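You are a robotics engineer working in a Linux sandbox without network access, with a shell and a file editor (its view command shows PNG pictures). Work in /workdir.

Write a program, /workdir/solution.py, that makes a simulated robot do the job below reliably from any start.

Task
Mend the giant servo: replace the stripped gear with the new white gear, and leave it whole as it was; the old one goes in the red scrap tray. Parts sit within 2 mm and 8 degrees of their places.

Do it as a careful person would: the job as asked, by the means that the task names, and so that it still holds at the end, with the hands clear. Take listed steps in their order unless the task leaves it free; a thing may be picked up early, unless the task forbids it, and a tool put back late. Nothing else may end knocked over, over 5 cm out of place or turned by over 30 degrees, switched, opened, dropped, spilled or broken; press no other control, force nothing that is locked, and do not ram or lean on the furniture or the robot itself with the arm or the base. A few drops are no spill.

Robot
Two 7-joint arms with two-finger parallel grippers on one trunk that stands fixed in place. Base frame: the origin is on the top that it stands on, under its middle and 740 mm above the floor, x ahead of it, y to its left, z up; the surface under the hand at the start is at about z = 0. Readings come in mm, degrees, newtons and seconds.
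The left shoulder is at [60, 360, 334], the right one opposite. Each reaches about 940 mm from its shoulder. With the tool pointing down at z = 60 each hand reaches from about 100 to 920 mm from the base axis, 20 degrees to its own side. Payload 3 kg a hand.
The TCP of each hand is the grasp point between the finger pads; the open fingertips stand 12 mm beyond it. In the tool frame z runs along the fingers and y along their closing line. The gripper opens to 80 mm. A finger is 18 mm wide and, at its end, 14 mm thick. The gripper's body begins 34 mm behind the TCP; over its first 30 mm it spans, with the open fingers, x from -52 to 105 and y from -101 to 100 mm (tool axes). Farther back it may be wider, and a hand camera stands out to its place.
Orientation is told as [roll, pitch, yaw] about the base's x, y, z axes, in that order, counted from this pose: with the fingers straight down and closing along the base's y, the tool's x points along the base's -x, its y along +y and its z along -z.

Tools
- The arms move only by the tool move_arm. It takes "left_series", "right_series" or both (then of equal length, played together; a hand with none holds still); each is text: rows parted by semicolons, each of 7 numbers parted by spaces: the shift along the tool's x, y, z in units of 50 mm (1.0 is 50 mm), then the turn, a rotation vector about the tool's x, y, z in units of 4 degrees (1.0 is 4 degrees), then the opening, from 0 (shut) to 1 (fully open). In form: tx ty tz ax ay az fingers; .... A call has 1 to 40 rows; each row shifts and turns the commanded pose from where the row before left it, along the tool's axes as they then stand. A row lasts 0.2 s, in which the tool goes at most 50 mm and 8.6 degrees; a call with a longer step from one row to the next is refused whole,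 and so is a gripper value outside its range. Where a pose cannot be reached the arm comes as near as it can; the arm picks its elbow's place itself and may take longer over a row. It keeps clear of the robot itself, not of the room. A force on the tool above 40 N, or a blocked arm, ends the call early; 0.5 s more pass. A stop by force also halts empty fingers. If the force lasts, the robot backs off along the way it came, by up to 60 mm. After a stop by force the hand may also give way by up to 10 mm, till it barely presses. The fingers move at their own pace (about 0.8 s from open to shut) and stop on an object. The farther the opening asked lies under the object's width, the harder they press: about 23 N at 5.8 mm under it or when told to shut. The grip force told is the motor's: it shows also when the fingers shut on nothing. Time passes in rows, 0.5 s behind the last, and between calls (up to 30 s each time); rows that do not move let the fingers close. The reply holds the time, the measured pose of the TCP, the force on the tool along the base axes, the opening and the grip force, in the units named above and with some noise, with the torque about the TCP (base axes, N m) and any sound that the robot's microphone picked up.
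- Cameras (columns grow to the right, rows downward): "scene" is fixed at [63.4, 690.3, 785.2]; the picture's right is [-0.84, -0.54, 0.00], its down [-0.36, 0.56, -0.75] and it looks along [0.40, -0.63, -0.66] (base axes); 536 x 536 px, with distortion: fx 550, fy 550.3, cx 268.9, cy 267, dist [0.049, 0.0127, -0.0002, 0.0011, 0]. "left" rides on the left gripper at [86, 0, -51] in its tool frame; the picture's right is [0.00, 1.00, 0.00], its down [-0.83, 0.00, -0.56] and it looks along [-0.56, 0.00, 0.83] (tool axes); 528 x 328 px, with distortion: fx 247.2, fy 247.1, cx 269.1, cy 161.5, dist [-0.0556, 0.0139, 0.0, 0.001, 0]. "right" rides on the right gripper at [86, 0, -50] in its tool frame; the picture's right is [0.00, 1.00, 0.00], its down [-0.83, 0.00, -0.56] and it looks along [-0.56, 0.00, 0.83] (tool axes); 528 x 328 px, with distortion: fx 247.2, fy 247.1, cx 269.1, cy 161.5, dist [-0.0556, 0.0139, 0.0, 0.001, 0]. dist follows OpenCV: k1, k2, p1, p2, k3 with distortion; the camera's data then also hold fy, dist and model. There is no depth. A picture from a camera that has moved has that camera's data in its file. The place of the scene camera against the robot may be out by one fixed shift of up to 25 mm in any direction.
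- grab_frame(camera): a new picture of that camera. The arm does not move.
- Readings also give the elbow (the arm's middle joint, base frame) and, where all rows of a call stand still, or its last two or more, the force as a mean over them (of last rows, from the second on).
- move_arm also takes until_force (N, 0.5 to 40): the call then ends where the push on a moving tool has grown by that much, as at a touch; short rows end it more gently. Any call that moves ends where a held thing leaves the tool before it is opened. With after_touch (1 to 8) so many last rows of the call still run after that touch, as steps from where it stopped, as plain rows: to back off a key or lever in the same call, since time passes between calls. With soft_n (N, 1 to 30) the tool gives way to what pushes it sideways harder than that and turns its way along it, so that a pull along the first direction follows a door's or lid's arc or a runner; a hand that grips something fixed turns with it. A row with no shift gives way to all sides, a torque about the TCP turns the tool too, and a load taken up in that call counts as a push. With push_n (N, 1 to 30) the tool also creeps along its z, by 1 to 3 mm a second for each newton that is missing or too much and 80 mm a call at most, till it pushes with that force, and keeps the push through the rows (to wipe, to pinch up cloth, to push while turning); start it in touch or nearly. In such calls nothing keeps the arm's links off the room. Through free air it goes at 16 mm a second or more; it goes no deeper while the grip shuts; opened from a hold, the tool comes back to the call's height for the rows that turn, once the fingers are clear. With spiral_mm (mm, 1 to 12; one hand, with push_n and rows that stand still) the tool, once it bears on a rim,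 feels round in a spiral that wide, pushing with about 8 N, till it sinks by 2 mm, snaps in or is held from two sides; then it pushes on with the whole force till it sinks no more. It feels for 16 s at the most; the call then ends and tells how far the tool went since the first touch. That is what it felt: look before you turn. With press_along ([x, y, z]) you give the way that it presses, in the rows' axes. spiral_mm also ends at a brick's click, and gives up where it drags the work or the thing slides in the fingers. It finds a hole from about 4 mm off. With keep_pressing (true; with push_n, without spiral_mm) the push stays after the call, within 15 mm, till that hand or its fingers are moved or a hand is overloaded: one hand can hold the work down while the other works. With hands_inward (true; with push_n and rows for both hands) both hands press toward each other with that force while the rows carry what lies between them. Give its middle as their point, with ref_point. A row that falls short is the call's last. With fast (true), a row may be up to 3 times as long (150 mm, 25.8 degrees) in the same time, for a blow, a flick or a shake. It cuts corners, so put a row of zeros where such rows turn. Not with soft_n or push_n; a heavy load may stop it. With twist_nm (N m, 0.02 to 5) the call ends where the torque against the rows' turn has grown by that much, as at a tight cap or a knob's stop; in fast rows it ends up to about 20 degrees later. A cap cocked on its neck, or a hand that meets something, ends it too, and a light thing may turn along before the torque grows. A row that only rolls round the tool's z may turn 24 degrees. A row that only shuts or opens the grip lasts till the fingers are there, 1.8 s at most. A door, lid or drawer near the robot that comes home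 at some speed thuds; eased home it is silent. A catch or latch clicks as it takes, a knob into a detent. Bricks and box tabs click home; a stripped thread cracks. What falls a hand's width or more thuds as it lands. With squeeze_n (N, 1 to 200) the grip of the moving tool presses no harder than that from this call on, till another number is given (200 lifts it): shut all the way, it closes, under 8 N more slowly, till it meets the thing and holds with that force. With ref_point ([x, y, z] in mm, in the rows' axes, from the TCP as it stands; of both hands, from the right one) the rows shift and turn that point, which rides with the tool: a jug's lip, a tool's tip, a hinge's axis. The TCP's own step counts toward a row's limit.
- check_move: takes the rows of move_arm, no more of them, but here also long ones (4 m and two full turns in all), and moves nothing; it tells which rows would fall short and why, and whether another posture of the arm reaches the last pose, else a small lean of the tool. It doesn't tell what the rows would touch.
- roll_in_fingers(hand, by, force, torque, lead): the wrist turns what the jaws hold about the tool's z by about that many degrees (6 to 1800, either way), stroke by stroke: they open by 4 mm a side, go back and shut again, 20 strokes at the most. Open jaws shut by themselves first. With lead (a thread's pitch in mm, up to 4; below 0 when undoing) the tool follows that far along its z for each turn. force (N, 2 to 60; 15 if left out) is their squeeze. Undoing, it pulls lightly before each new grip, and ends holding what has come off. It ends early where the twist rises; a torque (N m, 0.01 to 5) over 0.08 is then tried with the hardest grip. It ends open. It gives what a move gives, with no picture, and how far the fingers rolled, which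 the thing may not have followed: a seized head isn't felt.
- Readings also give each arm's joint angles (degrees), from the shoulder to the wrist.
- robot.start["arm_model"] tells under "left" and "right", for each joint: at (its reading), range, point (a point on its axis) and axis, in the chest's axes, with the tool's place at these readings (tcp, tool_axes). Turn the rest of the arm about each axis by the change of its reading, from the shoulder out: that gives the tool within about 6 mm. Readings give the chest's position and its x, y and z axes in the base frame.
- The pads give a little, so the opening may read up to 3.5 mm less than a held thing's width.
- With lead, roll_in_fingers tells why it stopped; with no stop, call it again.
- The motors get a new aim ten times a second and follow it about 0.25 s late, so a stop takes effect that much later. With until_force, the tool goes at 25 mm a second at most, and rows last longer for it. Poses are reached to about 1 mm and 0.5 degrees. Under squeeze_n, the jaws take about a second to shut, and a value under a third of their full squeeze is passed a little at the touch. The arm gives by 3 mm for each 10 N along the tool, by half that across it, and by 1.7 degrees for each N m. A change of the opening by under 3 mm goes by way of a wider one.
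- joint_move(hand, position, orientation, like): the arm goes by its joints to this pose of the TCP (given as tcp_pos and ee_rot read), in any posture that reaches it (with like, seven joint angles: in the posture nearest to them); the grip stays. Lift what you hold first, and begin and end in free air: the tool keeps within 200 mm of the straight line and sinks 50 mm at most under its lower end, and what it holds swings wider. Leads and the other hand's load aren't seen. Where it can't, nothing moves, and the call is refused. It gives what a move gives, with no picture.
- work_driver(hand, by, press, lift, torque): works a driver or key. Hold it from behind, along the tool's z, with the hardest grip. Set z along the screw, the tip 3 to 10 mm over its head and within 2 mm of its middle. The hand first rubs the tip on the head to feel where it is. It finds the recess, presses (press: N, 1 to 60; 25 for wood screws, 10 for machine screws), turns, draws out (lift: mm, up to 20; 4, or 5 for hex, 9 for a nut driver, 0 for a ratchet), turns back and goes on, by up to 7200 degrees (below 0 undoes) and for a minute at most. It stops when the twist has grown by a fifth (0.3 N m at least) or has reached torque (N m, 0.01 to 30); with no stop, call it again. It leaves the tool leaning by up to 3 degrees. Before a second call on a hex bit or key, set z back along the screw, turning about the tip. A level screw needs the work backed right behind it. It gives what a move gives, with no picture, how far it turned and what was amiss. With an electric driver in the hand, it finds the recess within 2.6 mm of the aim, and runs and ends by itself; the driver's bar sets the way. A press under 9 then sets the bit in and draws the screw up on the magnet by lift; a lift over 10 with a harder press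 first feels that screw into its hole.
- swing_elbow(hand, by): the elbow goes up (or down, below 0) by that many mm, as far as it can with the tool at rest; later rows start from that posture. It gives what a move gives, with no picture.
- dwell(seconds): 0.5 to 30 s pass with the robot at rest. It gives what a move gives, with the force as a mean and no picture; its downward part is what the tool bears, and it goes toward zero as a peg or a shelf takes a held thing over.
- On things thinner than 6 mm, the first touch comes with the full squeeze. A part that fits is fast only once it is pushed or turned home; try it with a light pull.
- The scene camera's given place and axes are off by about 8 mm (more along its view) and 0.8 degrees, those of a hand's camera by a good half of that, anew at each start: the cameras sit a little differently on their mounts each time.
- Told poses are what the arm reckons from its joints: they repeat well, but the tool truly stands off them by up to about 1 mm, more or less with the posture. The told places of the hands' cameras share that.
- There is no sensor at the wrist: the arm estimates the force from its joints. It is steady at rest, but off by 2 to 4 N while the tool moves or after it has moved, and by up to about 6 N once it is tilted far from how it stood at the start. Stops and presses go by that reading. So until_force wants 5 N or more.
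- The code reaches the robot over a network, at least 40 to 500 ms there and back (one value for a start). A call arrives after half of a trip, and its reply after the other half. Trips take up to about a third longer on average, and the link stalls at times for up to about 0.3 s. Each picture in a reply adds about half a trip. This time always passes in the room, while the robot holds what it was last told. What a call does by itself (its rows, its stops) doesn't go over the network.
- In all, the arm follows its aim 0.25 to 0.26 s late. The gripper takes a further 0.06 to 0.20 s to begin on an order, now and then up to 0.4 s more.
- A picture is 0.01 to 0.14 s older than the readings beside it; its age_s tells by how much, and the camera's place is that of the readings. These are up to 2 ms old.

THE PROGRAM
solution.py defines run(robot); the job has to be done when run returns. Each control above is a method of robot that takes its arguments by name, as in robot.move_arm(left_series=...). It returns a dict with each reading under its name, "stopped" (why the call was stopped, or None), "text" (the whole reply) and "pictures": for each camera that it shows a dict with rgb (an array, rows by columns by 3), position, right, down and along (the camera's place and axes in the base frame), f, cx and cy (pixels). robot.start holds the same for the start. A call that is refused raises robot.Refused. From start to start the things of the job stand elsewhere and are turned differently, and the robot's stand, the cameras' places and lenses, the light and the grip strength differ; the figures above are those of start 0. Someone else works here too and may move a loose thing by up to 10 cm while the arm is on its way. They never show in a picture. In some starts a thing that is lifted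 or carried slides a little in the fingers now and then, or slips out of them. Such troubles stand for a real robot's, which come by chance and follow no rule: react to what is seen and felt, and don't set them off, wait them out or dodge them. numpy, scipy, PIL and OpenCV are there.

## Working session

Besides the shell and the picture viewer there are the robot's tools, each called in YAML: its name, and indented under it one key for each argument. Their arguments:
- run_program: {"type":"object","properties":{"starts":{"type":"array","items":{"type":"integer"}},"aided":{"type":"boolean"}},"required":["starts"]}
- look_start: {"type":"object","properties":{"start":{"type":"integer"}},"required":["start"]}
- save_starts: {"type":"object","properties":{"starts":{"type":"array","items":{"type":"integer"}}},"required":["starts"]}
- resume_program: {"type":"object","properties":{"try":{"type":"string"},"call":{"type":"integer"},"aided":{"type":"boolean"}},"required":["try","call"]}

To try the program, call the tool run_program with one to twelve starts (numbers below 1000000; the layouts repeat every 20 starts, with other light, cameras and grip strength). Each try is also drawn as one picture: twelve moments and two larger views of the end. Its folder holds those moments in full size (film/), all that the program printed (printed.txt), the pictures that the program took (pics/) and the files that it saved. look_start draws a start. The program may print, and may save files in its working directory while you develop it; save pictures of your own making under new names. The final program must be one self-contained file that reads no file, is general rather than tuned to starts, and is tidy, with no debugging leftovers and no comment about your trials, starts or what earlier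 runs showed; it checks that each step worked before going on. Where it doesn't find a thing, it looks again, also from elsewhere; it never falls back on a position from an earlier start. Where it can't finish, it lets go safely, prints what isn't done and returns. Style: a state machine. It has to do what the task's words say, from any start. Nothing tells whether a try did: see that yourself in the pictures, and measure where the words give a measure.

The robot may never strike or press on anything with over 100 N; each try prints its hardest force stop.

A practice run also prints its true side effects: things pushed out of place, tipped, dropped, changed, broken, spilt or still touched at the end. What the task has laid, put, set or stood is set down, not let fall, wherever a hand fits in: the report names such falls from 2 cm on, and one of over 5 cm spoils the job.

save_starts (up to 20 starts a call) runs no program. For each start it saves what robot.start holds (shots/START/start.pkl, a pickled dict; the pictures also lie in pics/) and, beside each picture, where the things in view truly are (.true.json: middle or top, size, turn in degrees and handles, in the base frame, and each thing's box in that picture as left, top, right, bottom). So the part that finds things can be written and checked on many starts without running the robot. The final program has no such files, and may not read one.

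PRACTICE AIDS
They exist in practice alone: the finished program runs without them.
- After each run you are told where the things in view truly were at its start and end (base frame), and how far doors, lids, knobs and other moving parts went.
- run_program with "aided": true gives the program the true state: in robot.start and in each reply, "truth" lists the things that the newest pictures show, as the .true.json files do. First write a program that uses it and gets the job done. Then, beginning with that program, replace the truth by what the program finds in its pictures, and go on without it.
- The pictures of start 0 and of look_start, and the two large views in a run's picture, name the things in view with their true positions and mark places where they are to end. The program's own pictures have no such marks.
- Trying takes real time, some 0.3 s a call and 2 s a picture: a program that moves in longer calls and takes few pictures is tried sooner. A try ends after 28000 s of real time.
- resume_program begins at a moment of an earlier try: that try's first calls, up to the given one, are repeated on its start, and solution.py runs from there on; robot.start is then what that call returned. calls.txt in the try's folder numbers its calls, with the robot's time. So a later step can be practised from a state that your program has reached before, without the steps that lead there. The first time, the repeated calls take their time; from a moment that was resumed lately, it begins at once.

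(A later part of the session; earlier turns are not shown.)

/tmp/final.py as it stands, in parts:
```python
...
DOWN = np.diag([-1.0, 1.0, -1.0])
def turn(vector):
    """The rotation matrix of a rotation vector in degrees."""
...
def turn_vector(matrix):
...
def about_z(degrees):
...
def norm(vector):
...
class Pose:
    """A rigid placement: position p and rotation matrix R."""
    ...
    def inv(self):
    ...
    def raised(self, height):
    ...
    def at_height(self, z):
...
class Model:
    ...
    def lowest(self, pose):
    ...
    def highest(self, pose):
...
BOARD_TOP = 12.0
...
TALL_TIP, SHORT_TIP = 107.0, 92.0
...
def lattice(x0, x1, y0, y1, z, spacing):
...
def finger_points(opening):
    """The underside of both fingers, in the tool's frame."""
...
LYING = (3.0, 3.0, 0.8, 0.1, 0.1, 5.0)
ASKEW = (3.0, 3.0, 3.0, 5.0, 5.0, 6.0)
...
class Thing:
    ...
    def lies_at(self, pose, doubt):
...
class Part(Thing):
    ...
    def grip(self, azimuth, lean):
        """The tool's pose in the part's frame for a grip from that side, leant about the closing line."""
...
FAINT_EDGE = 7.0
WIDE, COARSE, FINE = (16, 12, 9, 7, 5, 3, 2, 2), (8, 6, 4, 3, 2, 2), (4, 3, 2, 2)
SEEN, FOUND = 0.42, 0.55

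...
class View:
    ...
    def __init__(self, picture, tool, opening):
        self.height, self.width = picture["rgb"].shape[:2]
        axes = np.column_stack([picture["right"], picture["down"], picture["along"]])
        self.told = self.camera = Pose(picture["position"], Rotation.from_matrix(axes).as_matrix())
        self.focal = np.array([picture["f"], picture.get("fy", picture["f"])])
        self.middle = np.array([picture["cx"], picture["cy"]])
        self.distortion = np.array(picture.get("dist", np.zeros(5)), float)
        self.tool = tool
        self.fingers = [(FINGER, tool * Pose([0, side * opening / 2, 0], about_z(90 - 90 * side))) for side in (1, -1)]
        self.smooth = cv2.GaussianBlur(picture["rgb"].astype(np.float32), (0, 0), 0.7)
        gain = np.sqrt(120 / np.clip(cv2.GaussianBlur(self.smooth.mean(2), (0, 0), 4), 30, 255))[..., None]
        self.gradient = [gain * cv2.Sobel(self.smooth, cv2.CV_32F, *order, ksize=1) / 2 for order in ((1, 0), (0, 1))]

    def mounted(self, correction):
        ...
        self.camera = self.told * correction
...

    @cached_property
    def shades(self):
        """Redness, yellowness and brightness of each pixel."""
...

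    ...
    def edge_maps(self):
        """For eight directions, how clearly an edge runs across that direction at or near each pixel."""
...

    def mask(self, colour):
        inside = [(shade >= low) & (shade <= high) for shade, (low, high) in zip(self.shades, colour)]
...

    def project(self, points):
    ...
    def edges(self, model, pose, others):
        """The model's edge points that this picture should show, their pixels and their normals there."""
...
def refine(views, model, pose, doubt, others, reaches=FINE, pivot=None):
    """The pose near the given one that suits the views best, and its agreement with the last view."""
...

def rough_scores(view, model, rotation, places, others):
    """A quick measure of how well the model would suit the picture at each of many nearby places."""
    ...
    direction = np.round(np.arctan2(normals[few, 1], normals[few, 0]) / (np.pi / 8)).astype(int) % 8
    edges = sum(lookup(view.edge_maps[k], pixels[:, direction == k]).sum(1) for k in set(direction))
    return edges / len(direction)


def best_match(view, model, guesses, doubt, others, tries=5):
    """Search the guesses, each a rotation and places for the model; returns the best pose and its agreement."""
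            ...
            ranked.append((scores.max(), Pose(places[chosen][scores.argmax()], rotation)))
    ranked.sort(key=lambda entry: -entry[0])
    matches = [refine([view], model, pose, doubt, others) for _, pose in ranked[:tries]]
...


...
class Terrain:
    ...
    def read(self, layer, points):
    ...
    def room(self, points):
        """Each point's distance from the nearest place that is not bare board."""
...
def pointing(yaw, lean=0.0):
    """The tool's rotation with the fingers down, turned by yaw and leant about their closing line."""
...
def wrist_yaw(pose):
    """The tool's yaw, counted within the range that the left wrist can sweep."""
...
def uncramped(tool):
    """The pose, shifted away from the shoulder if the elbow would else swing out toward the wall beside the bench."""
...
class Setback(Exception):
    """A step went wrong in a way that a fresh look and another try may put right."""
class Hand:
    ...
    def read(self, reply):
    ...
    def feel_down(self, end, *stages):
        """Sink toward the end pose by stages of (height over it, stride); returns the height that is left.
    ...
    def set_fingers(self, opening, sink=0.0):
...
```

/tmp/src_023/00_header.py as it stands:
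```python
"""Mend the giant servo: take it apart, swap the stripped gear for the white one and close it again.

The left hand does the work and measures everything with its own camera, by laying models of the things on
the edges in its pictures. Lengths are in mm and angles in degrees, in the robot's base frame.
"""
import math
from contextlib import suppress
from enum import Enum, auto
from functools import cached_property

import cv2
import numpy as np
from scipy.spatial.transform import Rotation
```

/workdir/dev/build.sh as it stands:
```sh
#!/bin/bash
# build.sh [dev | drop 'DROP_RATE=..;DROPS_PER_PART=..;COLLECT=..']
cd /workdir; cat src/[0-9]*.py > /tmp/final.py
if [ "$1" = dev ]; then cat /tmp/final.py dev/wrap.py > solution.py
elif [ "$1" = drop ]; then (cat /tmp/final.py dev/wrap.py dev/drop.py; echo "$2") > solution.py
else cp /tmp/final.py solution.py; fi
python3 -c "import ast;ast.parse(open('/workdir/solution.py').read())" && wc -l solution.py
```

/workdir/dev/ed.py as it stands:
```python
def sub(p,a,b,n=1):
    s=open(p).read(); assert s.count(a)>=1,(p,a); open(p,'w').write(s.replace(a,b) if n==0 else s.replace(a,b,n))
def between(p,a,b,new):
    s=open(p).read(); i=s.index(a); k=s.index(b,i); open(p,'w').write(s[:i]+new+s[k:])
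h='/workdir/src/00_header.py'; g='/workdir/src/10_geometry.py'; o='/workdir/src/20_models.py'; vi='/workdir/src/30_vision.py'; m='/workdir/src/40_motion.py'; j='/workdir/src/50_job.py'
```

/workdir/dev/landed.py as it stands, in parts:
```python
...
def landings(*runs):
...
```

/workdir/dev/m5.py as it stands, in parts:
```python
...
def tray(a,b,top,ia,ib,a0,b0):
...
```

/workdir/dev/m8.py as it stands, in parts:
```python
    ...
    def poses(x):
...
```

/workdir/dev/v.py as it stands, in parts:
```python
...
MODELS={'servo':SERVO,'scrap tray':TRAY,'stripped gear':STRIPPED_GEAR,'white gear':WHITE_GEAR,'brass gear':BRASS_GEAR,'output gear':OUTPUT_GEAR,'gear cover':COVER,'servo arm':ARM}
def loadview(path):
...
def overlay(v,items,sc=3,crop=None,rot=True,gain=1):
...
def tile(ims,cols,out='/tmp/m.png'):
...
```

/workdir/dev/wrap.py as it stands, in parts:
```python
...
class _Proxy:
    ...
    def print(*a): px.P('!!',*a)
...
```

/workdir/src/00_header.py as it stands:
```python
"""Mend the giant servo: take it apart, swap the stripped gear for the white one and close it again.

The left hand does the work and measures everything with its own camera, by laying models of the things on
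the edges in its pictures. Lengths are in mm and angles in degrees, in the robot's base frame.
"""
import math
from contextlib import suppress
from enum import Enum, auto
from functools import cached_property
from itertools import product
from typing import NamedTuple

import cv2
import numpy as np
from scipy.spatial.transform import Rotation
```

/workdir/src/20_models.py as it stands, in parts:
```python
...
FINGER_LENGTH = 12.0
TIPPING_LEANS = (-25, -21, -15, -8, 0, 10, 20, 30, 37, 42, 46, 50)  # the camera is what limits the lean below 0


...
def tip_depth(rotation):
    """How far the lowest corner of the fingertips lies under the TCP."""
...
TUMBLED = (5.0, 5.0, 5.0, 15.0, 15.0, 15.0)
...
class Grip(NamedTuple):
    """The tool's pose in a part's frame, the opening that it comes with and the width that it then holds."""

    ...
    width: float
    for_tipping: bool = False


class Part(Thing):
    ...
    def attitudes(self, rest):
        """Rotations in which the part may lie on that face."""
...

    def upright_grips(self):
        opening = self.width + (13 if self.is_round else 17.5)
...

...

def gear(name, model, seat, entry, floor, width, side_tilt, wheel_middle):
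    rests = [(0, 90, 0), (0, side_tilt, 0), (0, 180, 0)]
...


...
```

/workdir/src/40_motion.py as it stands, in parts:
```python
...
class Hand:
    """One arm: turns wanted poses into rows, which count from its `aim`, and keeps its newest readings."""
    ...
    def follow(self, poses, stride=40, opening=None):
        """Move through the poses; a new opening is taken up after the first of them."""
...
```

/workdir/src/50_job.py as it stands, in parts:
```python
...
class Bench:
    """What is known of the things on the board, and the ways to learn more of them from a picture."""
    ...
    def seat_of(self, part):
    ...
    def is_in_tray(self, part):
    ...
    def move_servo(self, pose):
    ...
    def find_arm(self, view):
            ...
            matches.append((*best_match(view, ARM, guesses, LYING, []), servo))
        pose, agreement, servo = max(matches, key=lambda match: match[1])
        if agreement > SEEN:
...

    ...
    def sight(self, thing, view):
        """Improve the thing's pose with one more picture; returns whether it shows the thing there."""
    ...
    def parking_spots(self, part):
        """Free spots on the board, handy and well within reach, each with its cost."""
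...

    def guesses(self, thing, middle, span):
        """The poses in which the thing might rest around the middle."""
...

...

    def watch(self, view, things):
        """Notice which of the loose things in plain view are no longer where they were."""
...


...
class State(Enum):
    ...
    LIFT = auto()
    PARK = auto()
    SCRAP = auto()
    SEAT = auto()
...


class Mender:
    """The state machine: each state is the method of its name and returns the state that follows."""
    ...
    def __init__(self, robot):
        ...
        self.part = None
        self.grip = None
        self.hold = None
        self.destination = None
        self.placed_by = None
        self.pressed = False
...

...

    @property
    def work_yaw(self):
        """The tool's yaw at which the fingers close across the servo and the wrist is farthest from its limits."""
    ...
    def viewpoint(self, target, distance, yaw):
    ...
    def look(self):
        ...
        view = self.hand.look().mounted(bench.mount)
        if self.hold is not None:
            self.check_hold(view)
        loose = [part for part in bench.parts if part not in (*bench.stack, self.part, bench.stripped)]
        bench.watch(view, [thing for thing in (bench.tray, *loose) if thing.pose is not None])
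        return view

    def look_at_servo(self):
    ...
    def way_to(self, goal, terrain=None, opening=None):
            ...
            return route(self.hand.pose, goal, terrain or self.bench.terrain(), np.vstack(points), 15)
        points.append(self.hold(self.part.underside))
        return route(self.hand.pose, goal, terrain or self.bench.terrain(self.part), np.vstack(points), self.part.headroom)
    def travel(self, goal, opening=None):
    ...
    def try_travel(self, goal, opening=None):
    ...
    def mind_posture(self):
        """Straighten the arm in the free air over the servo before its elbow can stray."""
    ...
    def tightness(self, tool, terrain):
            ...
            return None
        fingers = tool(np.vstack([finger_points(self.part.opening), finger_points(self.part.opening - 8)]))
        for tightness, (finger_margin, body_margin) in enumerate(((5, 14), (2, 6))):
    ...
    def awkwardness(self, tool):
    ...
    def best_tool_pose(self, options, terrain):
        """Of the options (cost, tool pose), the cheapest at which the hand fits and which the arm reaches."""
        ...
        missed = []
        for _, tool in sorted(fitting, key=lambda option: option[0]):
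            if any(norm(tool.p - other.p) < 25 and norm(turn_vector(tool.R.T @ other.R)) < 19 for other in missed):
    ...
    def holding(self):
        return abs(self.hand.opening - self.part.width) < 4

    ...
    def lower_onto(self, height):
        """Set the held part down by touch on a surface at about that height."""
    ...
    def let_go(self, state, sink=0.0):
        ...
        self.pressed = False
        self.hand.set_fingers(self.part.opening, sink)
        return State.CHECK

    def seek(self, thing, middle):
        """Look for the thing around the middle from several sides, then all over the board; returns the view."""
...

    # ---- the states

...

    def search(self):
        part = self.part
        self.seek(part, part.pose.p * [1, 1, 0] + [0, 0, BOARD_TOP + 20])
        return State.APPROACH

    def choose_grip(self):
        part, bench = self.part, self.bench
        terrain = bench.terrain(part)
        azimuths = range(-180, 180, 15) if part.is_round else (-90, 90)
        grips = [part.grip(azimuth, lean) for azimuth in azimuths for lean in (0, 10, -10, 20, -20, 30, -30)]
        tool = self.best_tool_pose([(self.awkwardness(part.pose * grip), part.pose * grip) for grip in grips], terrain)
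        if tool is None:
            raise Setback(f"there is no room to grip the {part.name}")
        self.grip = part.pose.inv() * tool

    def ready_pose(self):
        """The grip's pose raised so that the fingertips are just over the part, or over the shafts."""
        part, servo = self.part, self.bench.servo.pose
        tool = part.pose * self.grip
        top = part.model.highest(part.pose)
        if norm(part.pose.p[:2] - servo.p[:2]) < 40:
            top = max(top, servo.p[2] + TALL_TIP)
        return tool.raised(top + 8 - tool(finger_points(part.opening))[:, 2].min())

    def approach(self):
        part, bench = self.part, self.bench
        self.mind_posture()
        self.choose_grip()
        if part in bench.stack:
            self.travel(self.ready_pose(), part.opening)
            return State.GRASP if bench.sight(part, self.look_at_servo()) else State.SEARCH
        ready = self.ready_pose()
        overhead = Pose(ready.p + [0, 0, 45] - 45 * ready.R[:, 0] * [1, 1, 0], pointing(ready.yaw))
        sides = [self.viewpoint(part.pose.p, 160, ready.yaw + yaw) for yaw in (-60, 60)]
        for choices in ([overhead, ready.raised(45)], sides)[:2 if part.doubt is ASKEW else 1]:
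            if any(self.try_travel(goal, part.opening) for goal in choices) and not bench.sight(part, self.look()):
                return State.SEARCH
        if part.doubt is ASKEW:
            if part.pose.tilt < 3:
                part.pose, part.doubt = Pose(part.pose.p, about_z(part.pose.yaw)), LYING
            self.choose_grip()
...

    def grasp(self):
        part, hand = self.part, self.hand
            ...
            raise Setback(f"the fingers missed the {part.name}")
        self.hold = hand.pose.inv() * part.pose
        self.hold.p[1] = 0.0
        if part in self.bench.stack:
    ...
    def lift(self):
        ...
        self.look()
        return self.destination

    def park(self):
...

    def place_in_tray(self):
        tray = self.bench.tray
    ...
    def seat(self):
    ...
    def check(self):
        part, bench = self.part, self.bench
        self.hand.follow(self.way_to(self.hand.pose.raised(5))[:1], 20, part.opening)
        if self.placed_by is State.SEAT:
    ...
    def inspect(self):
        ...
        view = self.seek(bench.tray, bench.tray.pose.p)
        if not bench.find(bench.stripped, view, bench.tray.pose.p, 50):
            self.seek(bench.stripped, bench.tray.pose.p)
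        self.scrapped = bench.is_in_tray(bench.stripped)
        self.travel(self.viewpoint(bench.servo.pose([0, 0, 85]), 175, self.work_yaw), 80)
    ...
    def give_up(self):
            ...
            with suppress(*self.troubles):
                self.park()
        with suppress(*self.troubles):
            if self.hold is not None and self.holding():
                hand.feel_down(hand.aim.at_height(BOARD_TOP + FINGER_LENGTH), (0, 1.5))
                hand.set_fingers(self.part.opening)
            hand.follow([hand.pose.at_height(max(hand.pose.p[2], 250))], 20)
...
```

```bash
cd /workdir; cat > /tmp/e.py <<'E'
exec(open('/workdir/dev/ed.py').read())
between(o,'    def upright_grips(self):','def gear(name','''    def grips(self):
        return list(self.upright_grips() if self.pose.tilt < TOPPLED else self.tipping_grips())

    def upright_grips(self):
        opening = self.width + (13 if self.is_round else 17.5)
        for azimuth, lean in product(range(-180, 180, 15) if self.is_round else (-90, 90), GRIP_LEANS):
            rotation = pointing(azimuth, lean)
            tool = Pose([*(-7 * rotation[:2, 2]), self.floor + tip_depth(rotation)], rotation)
            yield Grip(tool, opening, self.width, False)

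    def tipping_grips(self):
        """Grips at the ends of the longest axles that lie about level."""
        axles = [(self.pose.R @ about_z(azimuth)[:, 1], height, length) for azimuth, height, length in self.axles]
        slope = min(abs(line[2]) for line, _, _ in axles) + 0.08
        width = max(length for line, _, length in axles if abs(line[2]) < slope)
        low, high = self.model.lowest(self.pose), self.model.highest(self.pose)
        for (line, height, length), side, lean in product(axles, (0, 180), TIPPING_LEANS):
            if abs(line[2]) < slope and length == width:
                rotation = pointing(side + math.degrees(math.atan2(-line[0], line[1])), lean)
                tool = Pose(self.pose([0, 0, height]) - 6 * rotation[:, 2], rotation)
                tool = tool.at_height(max(tool.p[2], low + 1.2 + tip_depth(rotation), high - 20))
                yield Grip(self.pose.inv() * tool, min(width + 14, 80), width, True)


''')
sub(o,'    for_tipping: bool = False','    for_tipping: bool')
sub(o,'''TIPPING_LEANS = (-25, -21, -15, -8, 0, 10, 20, 30, 37, 42, 46, 50)  # the camera is what limits the lean below 0
''','''GRIP_LEANS = (0, 10, -10, 20, -20, 30, -30, 38)
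TIPPING_LEANS = (-25, -21, -15, -8, 0, 10, 20, 30, 37, 42, 46, 50)  # below 0 the camera is the first to meet the board
TOPPLED = 40.0
''')
# ---- vision
sub(vi,'''        self.tool = tool
''','''        self.tool = tool
        self.blurred = {}
''')
between(vi,'    @cached_property\n    def edge_maps','    def mask(','''    def edge_maps(self, blur):
        """For eight directions, how clearly an edge runs across that direction at or near each pixel."""
        if blur not in self.blurred:
            dx, dy = (cv2.GaussianBlur(g, (0, 0), 0.8) for g in self.gradient)
            across = [np.linalg.norm(dx * math.cos(a) + dy * math.sin(a), axis=2) for a in np.arange(8) * np.pi / 8]
            clear = [np.maximum(across[k] - across[(k + 4) % 8], 0).astype(np.float32) ** 2 for k in range(8)]
            self.blurred[blur] = [cv2.GaussianBlur(c / (c + FAINT_EDGE ** 2), (0, 0), blur) for c in clear]
        return self.blurred[blur]

''')
sub(vi,'def rough_scores(view, model, rotation, places, others):','def rough_scores(view, model, rotation, places, others, blur=1.0):')
sub(vi,'view.edge_maps[k]','view.edge_maps(blur)[k]')
s=open(vi).read().rstrip('\n')+'''


def match_any_way_up(views, part, middle, others):
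    """Work out from several views how a part lies near the middle; returns its pose and the second best agreement."""
    model, reach = part.model, 0.45 * part.model.radius
    layers = [lattice(-reach, reach, -reach, reach, z, reach / 3) for z in np.linspace(-reach, reach, 7)]
    centres = middle + np.vstack(layers)

    def rough(rotation):
        places = centres - rotation @ model.centre
        places[:, 2] = np.maximum(places[:, 2], BOARD_TOP - model.lowest(Pose(R=rotation)))
        scores = sum(rough_scores(view, model, rotation, places, others, model.radius / 11) for view in views)
        return scores.max(), Pose(places[scores.argmax()], rotation)

    def fitted(pose):
        pose, _ = refine(views, model, pose, TUMBLED, others, COARSE, pose(model.centre))
        agreements = np.array([view.agreement(model, pose, others) for view in views])
        evidence = (agreements - 0.35) @ [len(view.edges(model, pose, others)[0]) for view in views]
        return evidence * (1.1 if pose.tilt < 3 else 1.0), pose, np.sort(agreements)[-2]

    groups = [(part.attitudes(rest), 3) for rest in part.rests] + [(Rotation.random(300, 0).as_matrix(), 8)]
    fits = [fitted(pose) for rotations, count in groups
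            for _, pose in sorted(map(rough, rotations), key=itemgetter(0))[-count:]]
    best = max(fits, key=itemgetter(0))[1]
    for roll, flip in product((0, 90, 180, 270), (0, 180)):  # attitudes with much the same outline
        fits.append(fitted(best * Pose(model.centre, about_z(flip) @ turn([0, roll, 0])) * Pose(-model.centre)))
    return max(fits, key=itemgetter(0))[1:]


'''
s=s.replace('ranked.sort(key=lambda entry: -entry[0])','ranked.sort(key=itemgetter(0), reverse=True)').replace('key=lambda match: match[1]','key=itemgetter(1)')
s=s.replace('SEEN, FOUND = 0.42, 0.55','HINTED, SEEN, FOUND = 0.36, 0.42, 0.55')
open(vi,'w').write(s)
sub(h,'from typing','from operator import itemgetter\nfrom typing')
# ---- job
sub(j,'key=lambda match: match[1]','key=itemgetter(1)')
sub(j,'key=lambda option: option[0]','key=itemgetter(0)')
between(j,'    def guesses(self, thing','    def watch(','''    def guesses(self, thing, rotations, middle, span):
        """The poses in which the thing might rest around the middle: on the board, on the servo or on its shaft."""
        places = lattice(-span, span, -span, span, 0, 2.5) + middle
        terrain = self.terrain(thing, *(part for part in self.parts if part not in self.stack))
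        places[:, 2] = np.min([terrain.height(places + step) for step in lattice(-3, 3, -3, 3, 0, 6)], axis=0)
        on_servo = np.linalg.norm(places[:, :2] - self.servo.pose.p[:2], axis=1) < 60
        places = places[(places[:, 2] < BOARD_TOP + 25) | on_servo & isinstance(thing, Part)]
        guesses = [(rotation, places - [0, 0, thing.model.lowest(Pose(R=rotation))]) for rotation in rotations]
        if isinstance(thing, Part):
            heights = np.arange(0, thing.entry - thing.seat.p[2] + 2, 1.5)
            shaft = self.seat_of(thing)(np.vstack([lattice(-2, 2, -2, 2, z, 2) for z in heights]))
            guesses += [(rotation, shaft) for rotation in rotations if rotation[2, 2] > 0.99]
        return guesses

    def find(self, thing, view, middle, span):
        """Search the picture for the thing, upright around the middle; returns whether it was found."""
        heading, others = (thing.pose or self.board).yaw, self.others(thing)
        rotations = [about_z(heading + yaw) for yaw in ([0] if thing.is_round else range(-90, 90, 8))]
        pose, agreement = best_match(view, thing.model, self.guesses(thing, rotations, middle, span), LYING, others)
        if agreement < FOUND:
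            return False
        flipped = pose * Pose(R=about_z(180))
        if view.agreement(thing.model, flipped, others) > agreement + 0.03:
            pose = flipped
        thing.lies_at(pose, ASKEW if isinstance(thing, Part) else LYING)
        thing.views.append(view)
        if thing is self.servo:
            self.move_servo(pose)
        return True

    def hint(self, part, view, middle, span):
        """Where the picture has something like the part, any way up, or None."""
        rotations = [rotation for rest in part.rests for rotation in part.attitudes(rest)[::2]]
        guesses = self.guesses(part, rotations, middle, span)
        pose, agreement = best_match(view, part.model, guesses, TUMBLED, self.others(part), 12)
        return pose(part.model.centre) if agreement > HINTED else None

    def identify(self, part, views, middle):
        """Work out how the part lies near the middle; returns whether the views show it and not another part."""
        pose, agreement = match_any_way_up(views, part, middle, self.others(part))
        loose = [other for other in self.parts if other not in (part, *self.stack) and other.pose is not None]
        if agreement < FOUND or any(norm(other.pose.p[:2] - pose.p[:2]) < 8 for other in loose):
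            return False
        part.lies_at(pose.levelled(), LYING)
        return True

''')
sub(g,'''    @property
    def yaw(self):''','''    def levelled(self):
        """Set quite upright if it is nearly so."""
        return Pose(self.p, about_z(self.yaw)) if self.tilt < 3 else self

    @property
    def yaw(self):''')
sub(j,'''    PARK = auto()
''','''    TIP = auto()
    PARK = auto()
''')
sub(j,'        self.grip = None\n','        self.grip = Grip(Pose(), 80, 0, False)\n')
sub(j,'self.hold(self.part.underside)','self.hold(self.part.outside)')
sub(j,'finger_points(self.part.opening), finger_points(self.part.opening - 8)','finger_points(self.grip.opening), finger_points(self.grip.opening - 8)')
sub(j,'abs(self.hand.opening - self.part.width) < 4','abs(self.hand.opening - self.grip.width) < 4')
sub(j,'self.hand.set_fingers(self.part.opening, sink)','self.hand.set_fingers(self.grip.opening, sink)')
between(j,'    def seek(self, thing','    # ---- the states','''    def views_around(self, middle):
        """Look around the middle from several sides, then all over the board; yields (view, its middle, its span)."""
        under_hand = np.r_[self.hand.pose.p[:2], middle[2]]
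        spots = [(middle, 230, 0), (under_hand, 230, 0)] + [(middle, 230, yaw) for yaw in (-70, 70, -140)]
        spots += [(self.bench.board([0, y, 0]), 300, yaw) for yaw in (0, -90) for y in (-130, -330, 130, 330)]
        for target, distance, yaw in spots:
            self.mind_posture()
            if self.try_travel(self.viewpoint(target, distance, self.work_yaw + yaw)):
                yield self.look(), target, 0.75 * distance

    def seek(self, thing, middle):
        """Look for an upright thing until it is found; returns the view that shows it."""
        for view, target, span in self.views_around(middle):
            if self.bench.find(thing, view, target, span):
                return view
        raise Setback(f"the {thing.name} is nowhere to be seen")

    def seek_part(self):
        """Look for the part, which may have fallen, and examine from three sides whatever resembles it."""
        part, bench = self.part, self.bench
        for view, target, span in self.views_around(np.r_[part.pose.p[:2], BOARD_TOP + 20]):
            hint = bench.hint(part, view, target, span)
            if hint is not None:
                goals = [self.viewpoint(hint, 145 + part.model.radius, self.work_yaw + yaw) for yaw in (55, 0, -55, -110)]
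                views = list(islice((self.look() for goal in goals if self.try_travel(goal, 80)), 3))
                if views and bench.identify(part, [view, *views][-3:], hint):
                    return
        raise Setback(f"the {part.name} is nowhere to be seen")

    def carry_to_free_spot(self, attitudes):
        """Take the part over a free spot in the best of the attitudes (cost, rotation); returns the tool's pose there."""
        part, bench = self.part, self.bench
        options = []
        for (spot_cost, spot), (cost, rotation) in product(bench.parking_spots(part), attitudes):
            tool = Pose(spot - [0, 0, part.model.lowest(Pose(R=rotation))], rotation) * self.hold.inv()
            options.append((spot_cost + cost + self.awkwardness(tool), tool))
        tool = self.best_tool_pose(options, bench.terrain(part))
        if tool is None:
            raise Setback(f"there is no room to put the {part.name} down")
        self.travel(tool.raised(part.headroom + 12))
        self.look()
        if bench.terrain(part).room((tool * self.hold).p) < part.model.radius + 5:
            raise Setback("something has come into the way")
        return tool

''')
sub(h,'from itertools import product','from itertools import islice, product')
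between(j,'    def search(self):','    def grasp(self):','''    def search(self):
        self.seek_part()
        return State.APPROACH

    def grip_cost(self, grip):
        part = self.part
        cost = self.awkwardness(part.pose * grip.pose)
        if grip.for_tipping:
            return cost + min(Pose(R=pointing(0, lean) @ grip.pose.R.T).tilt for lean in TIPPING_LEANS[:-1]) / 2
        if self.destination is State.SEAT and not part.is_round:
            return cost + self.awkwardness(self.bench.seat_of(part) * grip.pose)
        return cost

    def choose_grip(self):
        part = self.part
        grips = part.grips()
        self.grip = grips[0]
        tool = self.best_tool_pose([(self.grip_cost(grip), part.pose * grip.pose) for grip in grips], self.bench.terrain(part))
        if tool is None:
            self.effort += 15
            raise Setback(f"there is no room to grip the {part.name}")
        self.grip = self.grip._replace(pose=part.pose.inv() * tool)

    def ready_pose(self):
        """The grip's pose raised so that the fingertips are just over the part, or over the shafts."""
        part, servo = self.part, self.bench.servo.pose
        tool = part.pose * self.grip.pose
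        top = part.model.highest(part.pose)
        if norm(part.pose.p[:2] - servo.p[:2]) < 40:
            top = max(top, servo.p[2] + TALL_TIP)
        return tool.raised(top + 8 - tool(finger_points(self.grip.opening))[:, 2].min())

    def approach(self):
        part, bench = self.part, self.bench
        if part is bench.stripped and bench.is_in_tray(part) and (self.placed_by is State.SCRAP or self.effort > 30):
            self.scrapped = True
            return State.CHOOSE_STEP
        self.mind_posture()
        self.choose_grip()
        opening = self.grip.opening
        if part in bench.stack:
            self.travel(self.ready_pose(), opening)
            return State.GRASP if bench.sight(part, self.look_at_servo()) else State.SEARCH
        ready = self.ready_pose()
        overhead = uncramped(Pose(ready.p + [0, 0, 45] - 45 * ready.R[:, 0] * [1, 1, 0], pointing(ready.yaw)))
        sides = [self.viewpoint(part.pose.p, 160, ready.yaw + yaw) for yaw in (-60, 60)]
        for choices in ([overhead, ready.raised(45)], sides)[:2 if part.doubt is ASKEW else 1]:
            if any(self.try_travel(goal, opening) for goal in choices) and not bench.sight(part, self.look()):
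                return State.SEARCH
        if part.doubt is ASKEW:
            part.pose, part.doubt = part.pose.levelled(), LYING
            self.choose_grip()
        self.travel(self.ready_pose(), opening)
        return State.GRASP if bench.sight(part, self.look()) else State.SEARCH

''')
sub(j,'''        tool = part.pose * self.grip
        hand.settle''','''        tool = part.pose * self.grip.pose
        hand.settle''')
sub(j,'''        self.hold = hand.pose.inv() * part.pose
''','''        self.hold, self.placed_by = hand.pose.inv() * part.pose, None
''')
between(j,'        return self.destination\n','    def place_in_tray','''        return State.TIP if self.grip.for_tipping else self.destination

    def tip(self):
        """Stand a toppled part on its edge, turned as far as the hand can lean, so that it settles on its next face."""
        rotations = [pointing(yaw, lean) @ self.hold.R for yaw, lean in product(range(-180, 180, 45), TIPPING_LEANS)]
        tool = self.carry_to_free_spot([(Pose(R=rotation).tilt / 2, rotation) for rotation in rotations])
        sunk = BOARD_TOP - self.part.model.lowest(tool * self.hold)
        self.hand.feel_down(tool.raised(max(sunk, -1)), (3, 4), (0, 1))
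        self.let_go(State.TIP)
        return State.SEARCH

    def park(self):
        heading = self.bench.seat_of(self.part).yaw
        self.carry_to_free_spot([(abs(yaw) / 30, about_z(heading + yaw)) for yaw in (0, 45, -45, 90, -90)])
        self.lower_onto(BOARD_TOP)
        return self.let_go(State.PARK)

''')
sub(j,'20, part.opening)','20, self.grip.opening)')
sub(j,'''        if not bench.find(bench.stripped, view, bench.tray.pose.p, 50):
            self.seek(bench.stripped, bench.tray.pose.p)
''','''        if not bench.find(bench.stripped, view, bench.tray.pose.p, 50):
            self.seek_part()
''')
sub(j,'''        if self.hold is not None:
            self.part.lies_at(hand.pose * self.hold, ASKEW)
            self.hold = None
        hand.set_fingers(max(hand.opening, self.part.opening))
''','''        self.hold = None
        hand.set_fingers(max(hand.opening, self.grip.opening))
''')
sub(j,'''                self.park()
''','''                self.tip() if self.grip.for_tipping else self.park()
''')
sub(j,'hand.set_fingers(self.part.opening)','hand.set_fingers(self.grip.opening)')
E
python3 /tmp/e.py; grep -n "\.opening" src/50_job.py | grep part; dev/build.sh dev; python3 -m pyflakes /tmp/final.py 2>&1 | head
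cat > dev/ident.py <<'E'
# offline: hint + identify + grip choice on the logged landings
__name__='x'
exec(open('/workdir/dev/landed.py').read())
def bench_at(v):
    b=Bench(); st=v.state; b.board=Pose(*st['board'])
    for t in (b.servo,b.tray,*b.parts): t.pose=v.poses.get(t.name)
    b.stack=[p for n in st['stack'] for p in b.parts if p.name==n]; return b
class FakeHand:
    def can_follow(s,way): return -285<wrist_yaw(way[-1])<65
for name,vs,T in landings(*sys.argv[1:]):
    b=bench_at(vs[0]); part=[p for p in b.parts if p.name==name][0]; t=time.time()
    v=vs[0]; target=v.camera([0,0,230]); hint=b.hint(part,v,target,170); t1=time.time()
    if hint is None: print(name,T['tilt'],'no hint; pixel',v.project(np.array(T['centre'],float)).round()); hint=np.array(T['centre'],float)
    ok=b.identify(part,vs[:3],hint) if len(vs)>1 else False; t2=time.time(); res=''
    if ok:
        M=Mender.__new__(Mender); M.bench=b; M.part=part; M.hand=FakeHand(); M.hand.pose=v.tool; M.hand.opening=80; M.hold=None; M.destination=State.PARK; M.effort=0
        try:
            M.choose_grip(); tool=part.pose*M.grip.pose
            res='yaw %.0f lean %.0f z %.1f'%(wrist_yaw(tool),turn_vector(DOWN@about_z(-tool.yaw)@tool.R)[1],tool.p[2])
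            if M.grip.for_tipping: res+=' -> tilt %.0f'%min(Pose(R=pointing(0, lean) @ M.grip.pose.R.T).tilt for lean in TIPPING_LEANS[:-1])
        except Setback as e: res=str(e)
    print('%-13s true %3d rel %s| hint off %s | %s tilt %3d dc %s | %s | %.0f+%.0f+%.0fs'%(name,T['tilt'],np.round(T['centre']-b.board.p),np.round(hint-T['centre']),ok,part.pose.tilt,np.round(part.pose(part.model.centre)-T['centre']),res,t1-t,t2-t1,time.time()-t2),flush=True)
E
python3 dev/ident.py 024
```

```text
1551 solution.py
python3.13: No module named pyflakes
gear cover    true   0 rel [ 54. 110.  19.]| hint off [ 0. -1. -1.] | True tilt   0 dc [-0.  1. -0.] | yaw -89 lean 0 z 37.8 | 3+5+0s
output gear   true 121 rel [ 30. 108.  10.]| hint off [ 1. -2.  0.] | True tilt 121 dc [0. 0. 0.] | there is no room to grip the output gear | 7+5+0s
brass gear    true 173 rel [172.  23.  -3.]| hint off [-172.   23.   65.] | False tilt   0 dc [-149.   46.  118.] |  | 1+2+0s
stripped gear true 137 rel [ 47. -93.   9.]| hint off [-0. -0.  0.] | True tilt 136 dc [-0. -0.  0.] | there is no room to grip the stripped gear | 1+4+0s
white gear    true   0 rel [ -70. -160.   15.]| hint off [ 107. -122.   -1.] | False tilt   0 dc [12. 30. 60.] |  | 5+3+0s
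white gear    true   0 rel [ -54. -120.    7.]| hint off [ 1. -0. -0.] | True tilt   0 dc [ 1.  0. -0.] | yaw -74 lean 10 z 31.8 | 5+3+0s
servo arm     true   0 rel [ 26. 121.   7.]| hint off [-1. -6.  1.] | True tilt   0 dc [-1. -1.  0.] | yaw -89 lean 0 z 26.2 | 1+4+0s
gear cover    true 180 rel [  35. -209.   19.]| hint off [0. 0. 1.] | True tilt 179 dc [-0.  0.  1.] | yaw -172 lean -21 z 37.4 -> tilt 113 | 3+4+0s
output gear   true   0 rel [-23. -88.  13.]| hint off [ 48. -95.  -0.] | True tilt 133 dc [ 45. -99.  -2.] | there is no room to grip the output gear | 5+2+0s
servo arm     true   0 rel [ 12. 129.   7.]| hint off [ 0. -8.  0.] | True tilt   0 dc [ 1. -0. -0.] | yaw -89 lean 0 z 25.5 | 1+4+0s
gear cover 180 no hint; pixel [123. 118.]
gear cover    true 180 rel [-130.  -50.   19.]| hint off [0. 0. 0.] | True tilt 179 dc [-0. -0. -1.] | yaw -280 lean -25 z 35.7 -> tilt 110 | 3+4+0s
brass gear    true   0 rel [ 36. 319.   8.]| hint off [-0.  1.  1.] | True tilt   0 dc [-0.  1.  1.] | yaw -84 lean 0 z 32.1 | 0+4+0s
stripped gear true 180 rel [   7. -118.   11.]| hint off [ 1. -2. -2.] | True tilt 177 dc [ 0. -1. -0.] | yaw -230 lean -25 z 32.4 -> tilt 107 | 1+4+0s
white gear    true 180 rel [-65. -88.   7.]| hint off [ 0. -0. -0.] | True tilt 176 dc [ 0. -0. -0.] | yaw -173 lean 10 z 28.9 -> tilt 144 | 6+5+0s
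servo arm     true   0 rel [ 25. 127.   7.]| hint off [ 0. -6.  1.] | True tilt   0 dc [-0.  2.  0.] | yaw -89 lean 0 z 26.0 | 1+5+0s
gear cover    true  20 rel [   1. -208.   34.]| hint off [-3.  9.  7.] | True tilt  19 dc [0. 1. 0.] | yaw -86 lean 0 z 56.0 | 3+6+0s
```

```bash
cd /workdir; cat src/00_header.py src/10_geometry.py src/20_models.py src/30_vision.py src/40_motion.py > solution.py
cat >> solution.py <<'E'
import pickle
def run(robot):
    L,R=Hand(robot,'left'),Hand(robot,'right')
    for h in (R,L): h.follow([h.pose.at_height(420)])
    R.follow([Pose((400,-250,420),pointing(0))])
    L.follow([Pose((400,120,400),pointing(0))],opening=40)
    # right camera looking level toward +y
    base=pointing(90)
    for lean in (20,40,56):
        R.follow([Pose((400,-200,400),pointing(90,-lean))])
    for k,yaw in enumerate((0,-45,-90,-135,-180)):
        L.follow([Pose((400,120,400),pointing(yaw))])
        pic=robot.grab_frame(camera='right')['pictures']['right']
        pickle.dump(dict(pic=pic,pos=R.pose.p,R=R.pose.R,opening=R.opening,left=(L.pose.p,L.pose.R)),open('h%d.pkl'%k,'wb'))
    print(R.pose.p,pic['along'],pic['position'])
E
python3 - <<'E'
exec(open('/workdir/dev/v.py').read())
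for yaw in (90,-90):
  for lean in (56,-56): 
    R=pointing(yaw,lean); print(yaw,lean,'z',R[:,2],'cam along',R@[-0.56,0,0.83],'cam at',R@[86,0,-51])
E
cat > /tmp/fh.py <<'E'
__name__='x'
exec(open('/workdir/dev/landed.py').read())
L=landings('024'); ims=[]
for k in (4,8,10):
    name,vs,T=L[k]; v=vs[0]; ims.append(overlay(v,[(MODELS[n],p,others(v,n)) for n,p in v.poses.items()],1.25,gain=1.2))
tile(ims,2)
E
python3 /tmp/fh.py
```

```text
90 56 z [-0.   -0.83 -0.56] cam along [-0.   -0.37 -0.93] cam at [-0.   -5.81 99.82]
90 -56 z [ 0.    0.83 -0.56] cam along [0. 1. 0.] cam at [ -0.   -90.37 -42.78]
-90 56 z [-0.    0.83 -0.56] cam along [-0.    0.37 -0.93] cam at [-0.    5.81 99.82]
-90 -56 z [ 0.   -0.83 -0.56] cam along [ 0. -1.  0.] cam at [ -0.    90.37 -42.78]
```

View /tmp/m.png

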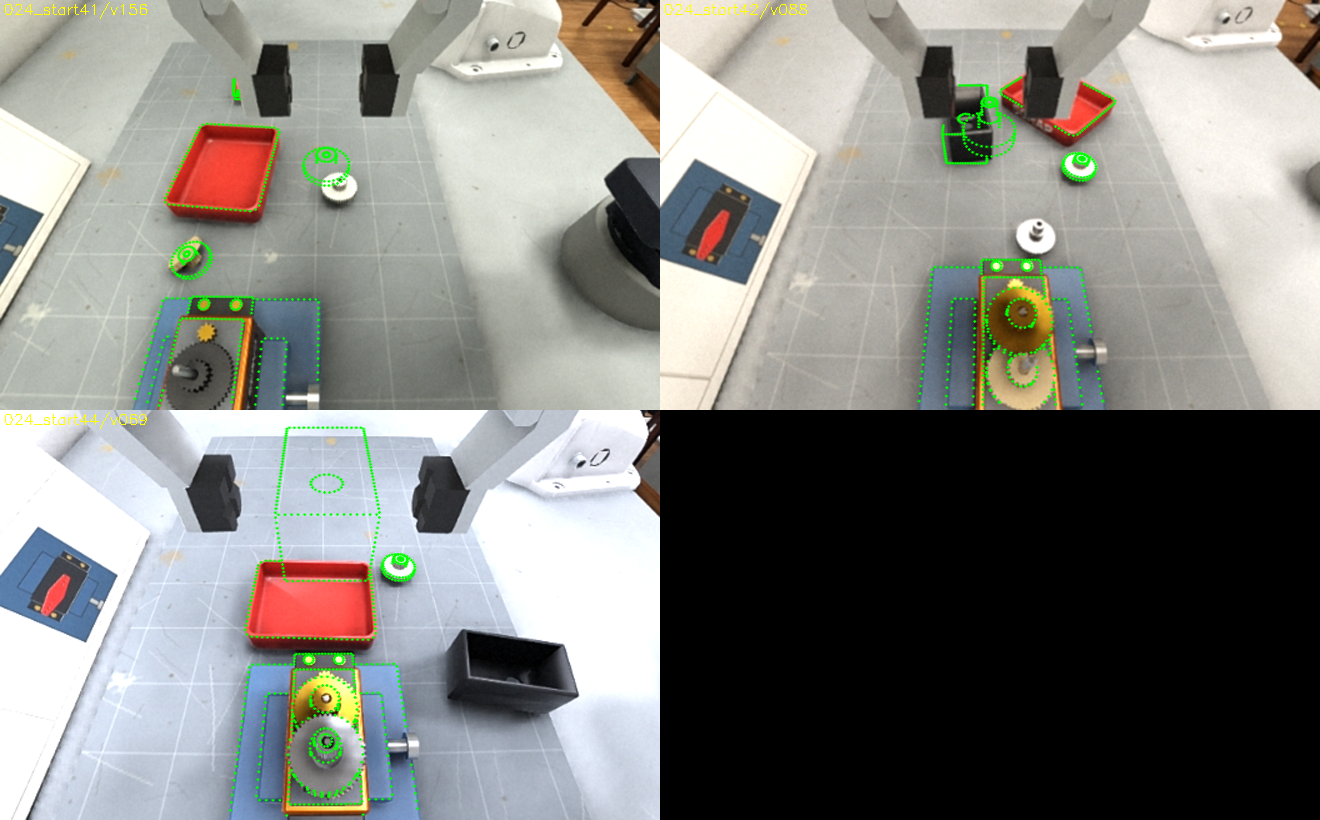

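```bash
cd /workdir; sed -i 's/Pose((400,120,400),pointing(0))/Pose((390,130,310),pointing(0))/; s/Pose((400,120,400),pointing(yaw))/Pose((390,130,310),pointing(yaw))/; s/Pose((400,-200,400),pointing(90,-lean))/Pose((390,-40,385),pointing(90,-lean))/; s/R.follow(\[Pose((400,-250,420),pointing(0))\])/R.follow([Pose((400,-200,420),pointing(0))]); R.follow([Pose((390,-200,400),pointing(90))])/' solution.py; sed -i 's/Pose((390,-40,385),pointing(90,-lean))/Pose((390,-200+lean*2.6,385),pointing(90,-lean))/' solution.py; tail -16 solution.py
```

```text
import pickle
def run(robot):
    L,R=Hand(robot,'left'),Hand(robot,'right')
    for h in (R,L): h.follow([h.pose.at_height(420)])
    R.follow([Pose((400,-200,420),pointing(0))]); R.follow([Pose((390,-200,400),pointing(90))])
    L.follow([Pose((390,130,310),pointing(0))],opening=40)
    # right camera looking level toward +y
    base=pointing(90)
    for lean in (20,40,56):
        R.follow([Pose((390,-200+lean*2.6,385),pointing(90,-lean))])
    for k,yaw in enumerate((0,-45,-90,-135,-180)):
        L.follow([Pose((390,130,310),pointing(yaw))])
        pic=robot.grab_frame(camera='right')['pictures']['right']
        pickle.dump(dict(pic=pic,pos=R.pose.p,R=R.pose.R,opening=R.opening,left=(L.pose.p,L.pose.R)),open('h%d.pkl'%k,'wb'))
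    print(R.pose.p,pic['along'],pic['position'])
```

run_program:
  starts: [4]
  aided: true

```text
start 4: the program ran to its end; ended at 26 s after 18 calls; force stops 0; side effects: none; picture: runs/026_start4/film.png
truly, at the start (base frame, mm): white gear middle [287.0, -120.0, 27.0], turned -90.0 degrees; gear cover middle [357.0, 40.0, 89.0], turned -90.0 degrees; red servo arm middle [357.0, 56.0, 117.0], turned -90.0 degrees; red scrap tray top [366.0, -77.0, 16.0], turned -1.0 degrees; servo leaflet middle [643.0, 21.0, 133.0], turned -89.0 degrees; red scrap tray middle [366.0, -77.0, 23.0], turned -1.0 degrees; clamped giant servo middle [357.0, 40.0, 66.0], turned -90.0 degrees; servo project board middle [357.0, 40.0, 14.0], turned -90.0 degrees
truly, at the end (base frame, mm): white gear middle [287.0, -120.0, 27.0], turned -90.0 degrees; gear cover middle [357.0, 40.0, 89.0], turned -90.0 degrees; red servo arm middle [357.0, 56.0, 117.0], turned -90.0 degrees; red scrap tray top [366.0, -77.0, 16.0], turned -1.0 degrees; clamped giant servo middle [357.0, 40.0, 66.0], turned -90.0 degrees; servo project board middle [357.0, 40.0, 14.0], turned -90.0 degrees; servo leaflet middle [643.0, 21.0, 133.0], turned -89.0 degrees; red scrap tray middle [366.0, -77.0, 23.0], turned -1.0 degrees
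[390.2 -54.4 385.3] [5.0e-04 1.0e+00 3.3e-03] [ 390.6 -145.3  341.8]
```

```bash
cd /workdir; cat > /tmp/hand.py <<'E'
exec(open('/workdir/dev/v.py').read())
ims=[]
for k in (0,1,2,3):
    v=loadview('/workdir/runs/026_start4/h%d.pkl'%k); d=pickle.load(open('/workdir/runs/026_start4/h%d.pkl'%k,'rb')); T=Pose(*d['left'])
    sc=2.4; im=cv2.resize(v.rgb[:,:,::-1],None,fx=sc,fy=sc,interpolation=cv2.INTER_CUBIC)
    def line(a,b,c):
        p=((v.project(T(np.linspace(a,b,12)))+.5)*sc).astype(np.int32); cv2.polylines(im,[p],False,c,1,cv2.LINE_AA)
    if k in(0,2):
        ax=0 if k==0 else 1
        for u in range(-120,121,20):
            a=np.array([0,0,10.]);b=np.array([0,0,-130.]);a[ax]=b[ax]=u; line(a,b,(0,0,255) if u==0 else (0,200,0))
        for z in range(0,-131,-20):
            a=np.array([0,0,z*1.]);b=a.copy();a[ax]=-120;b[ax]=120; line(a,b,(0,0,255) if z==0 else (0,200,0))
    ims.append(im[:500,320:960])
tile(ims,2)
E
python3 /tmp/hand.py
```

```text
(no output)
```

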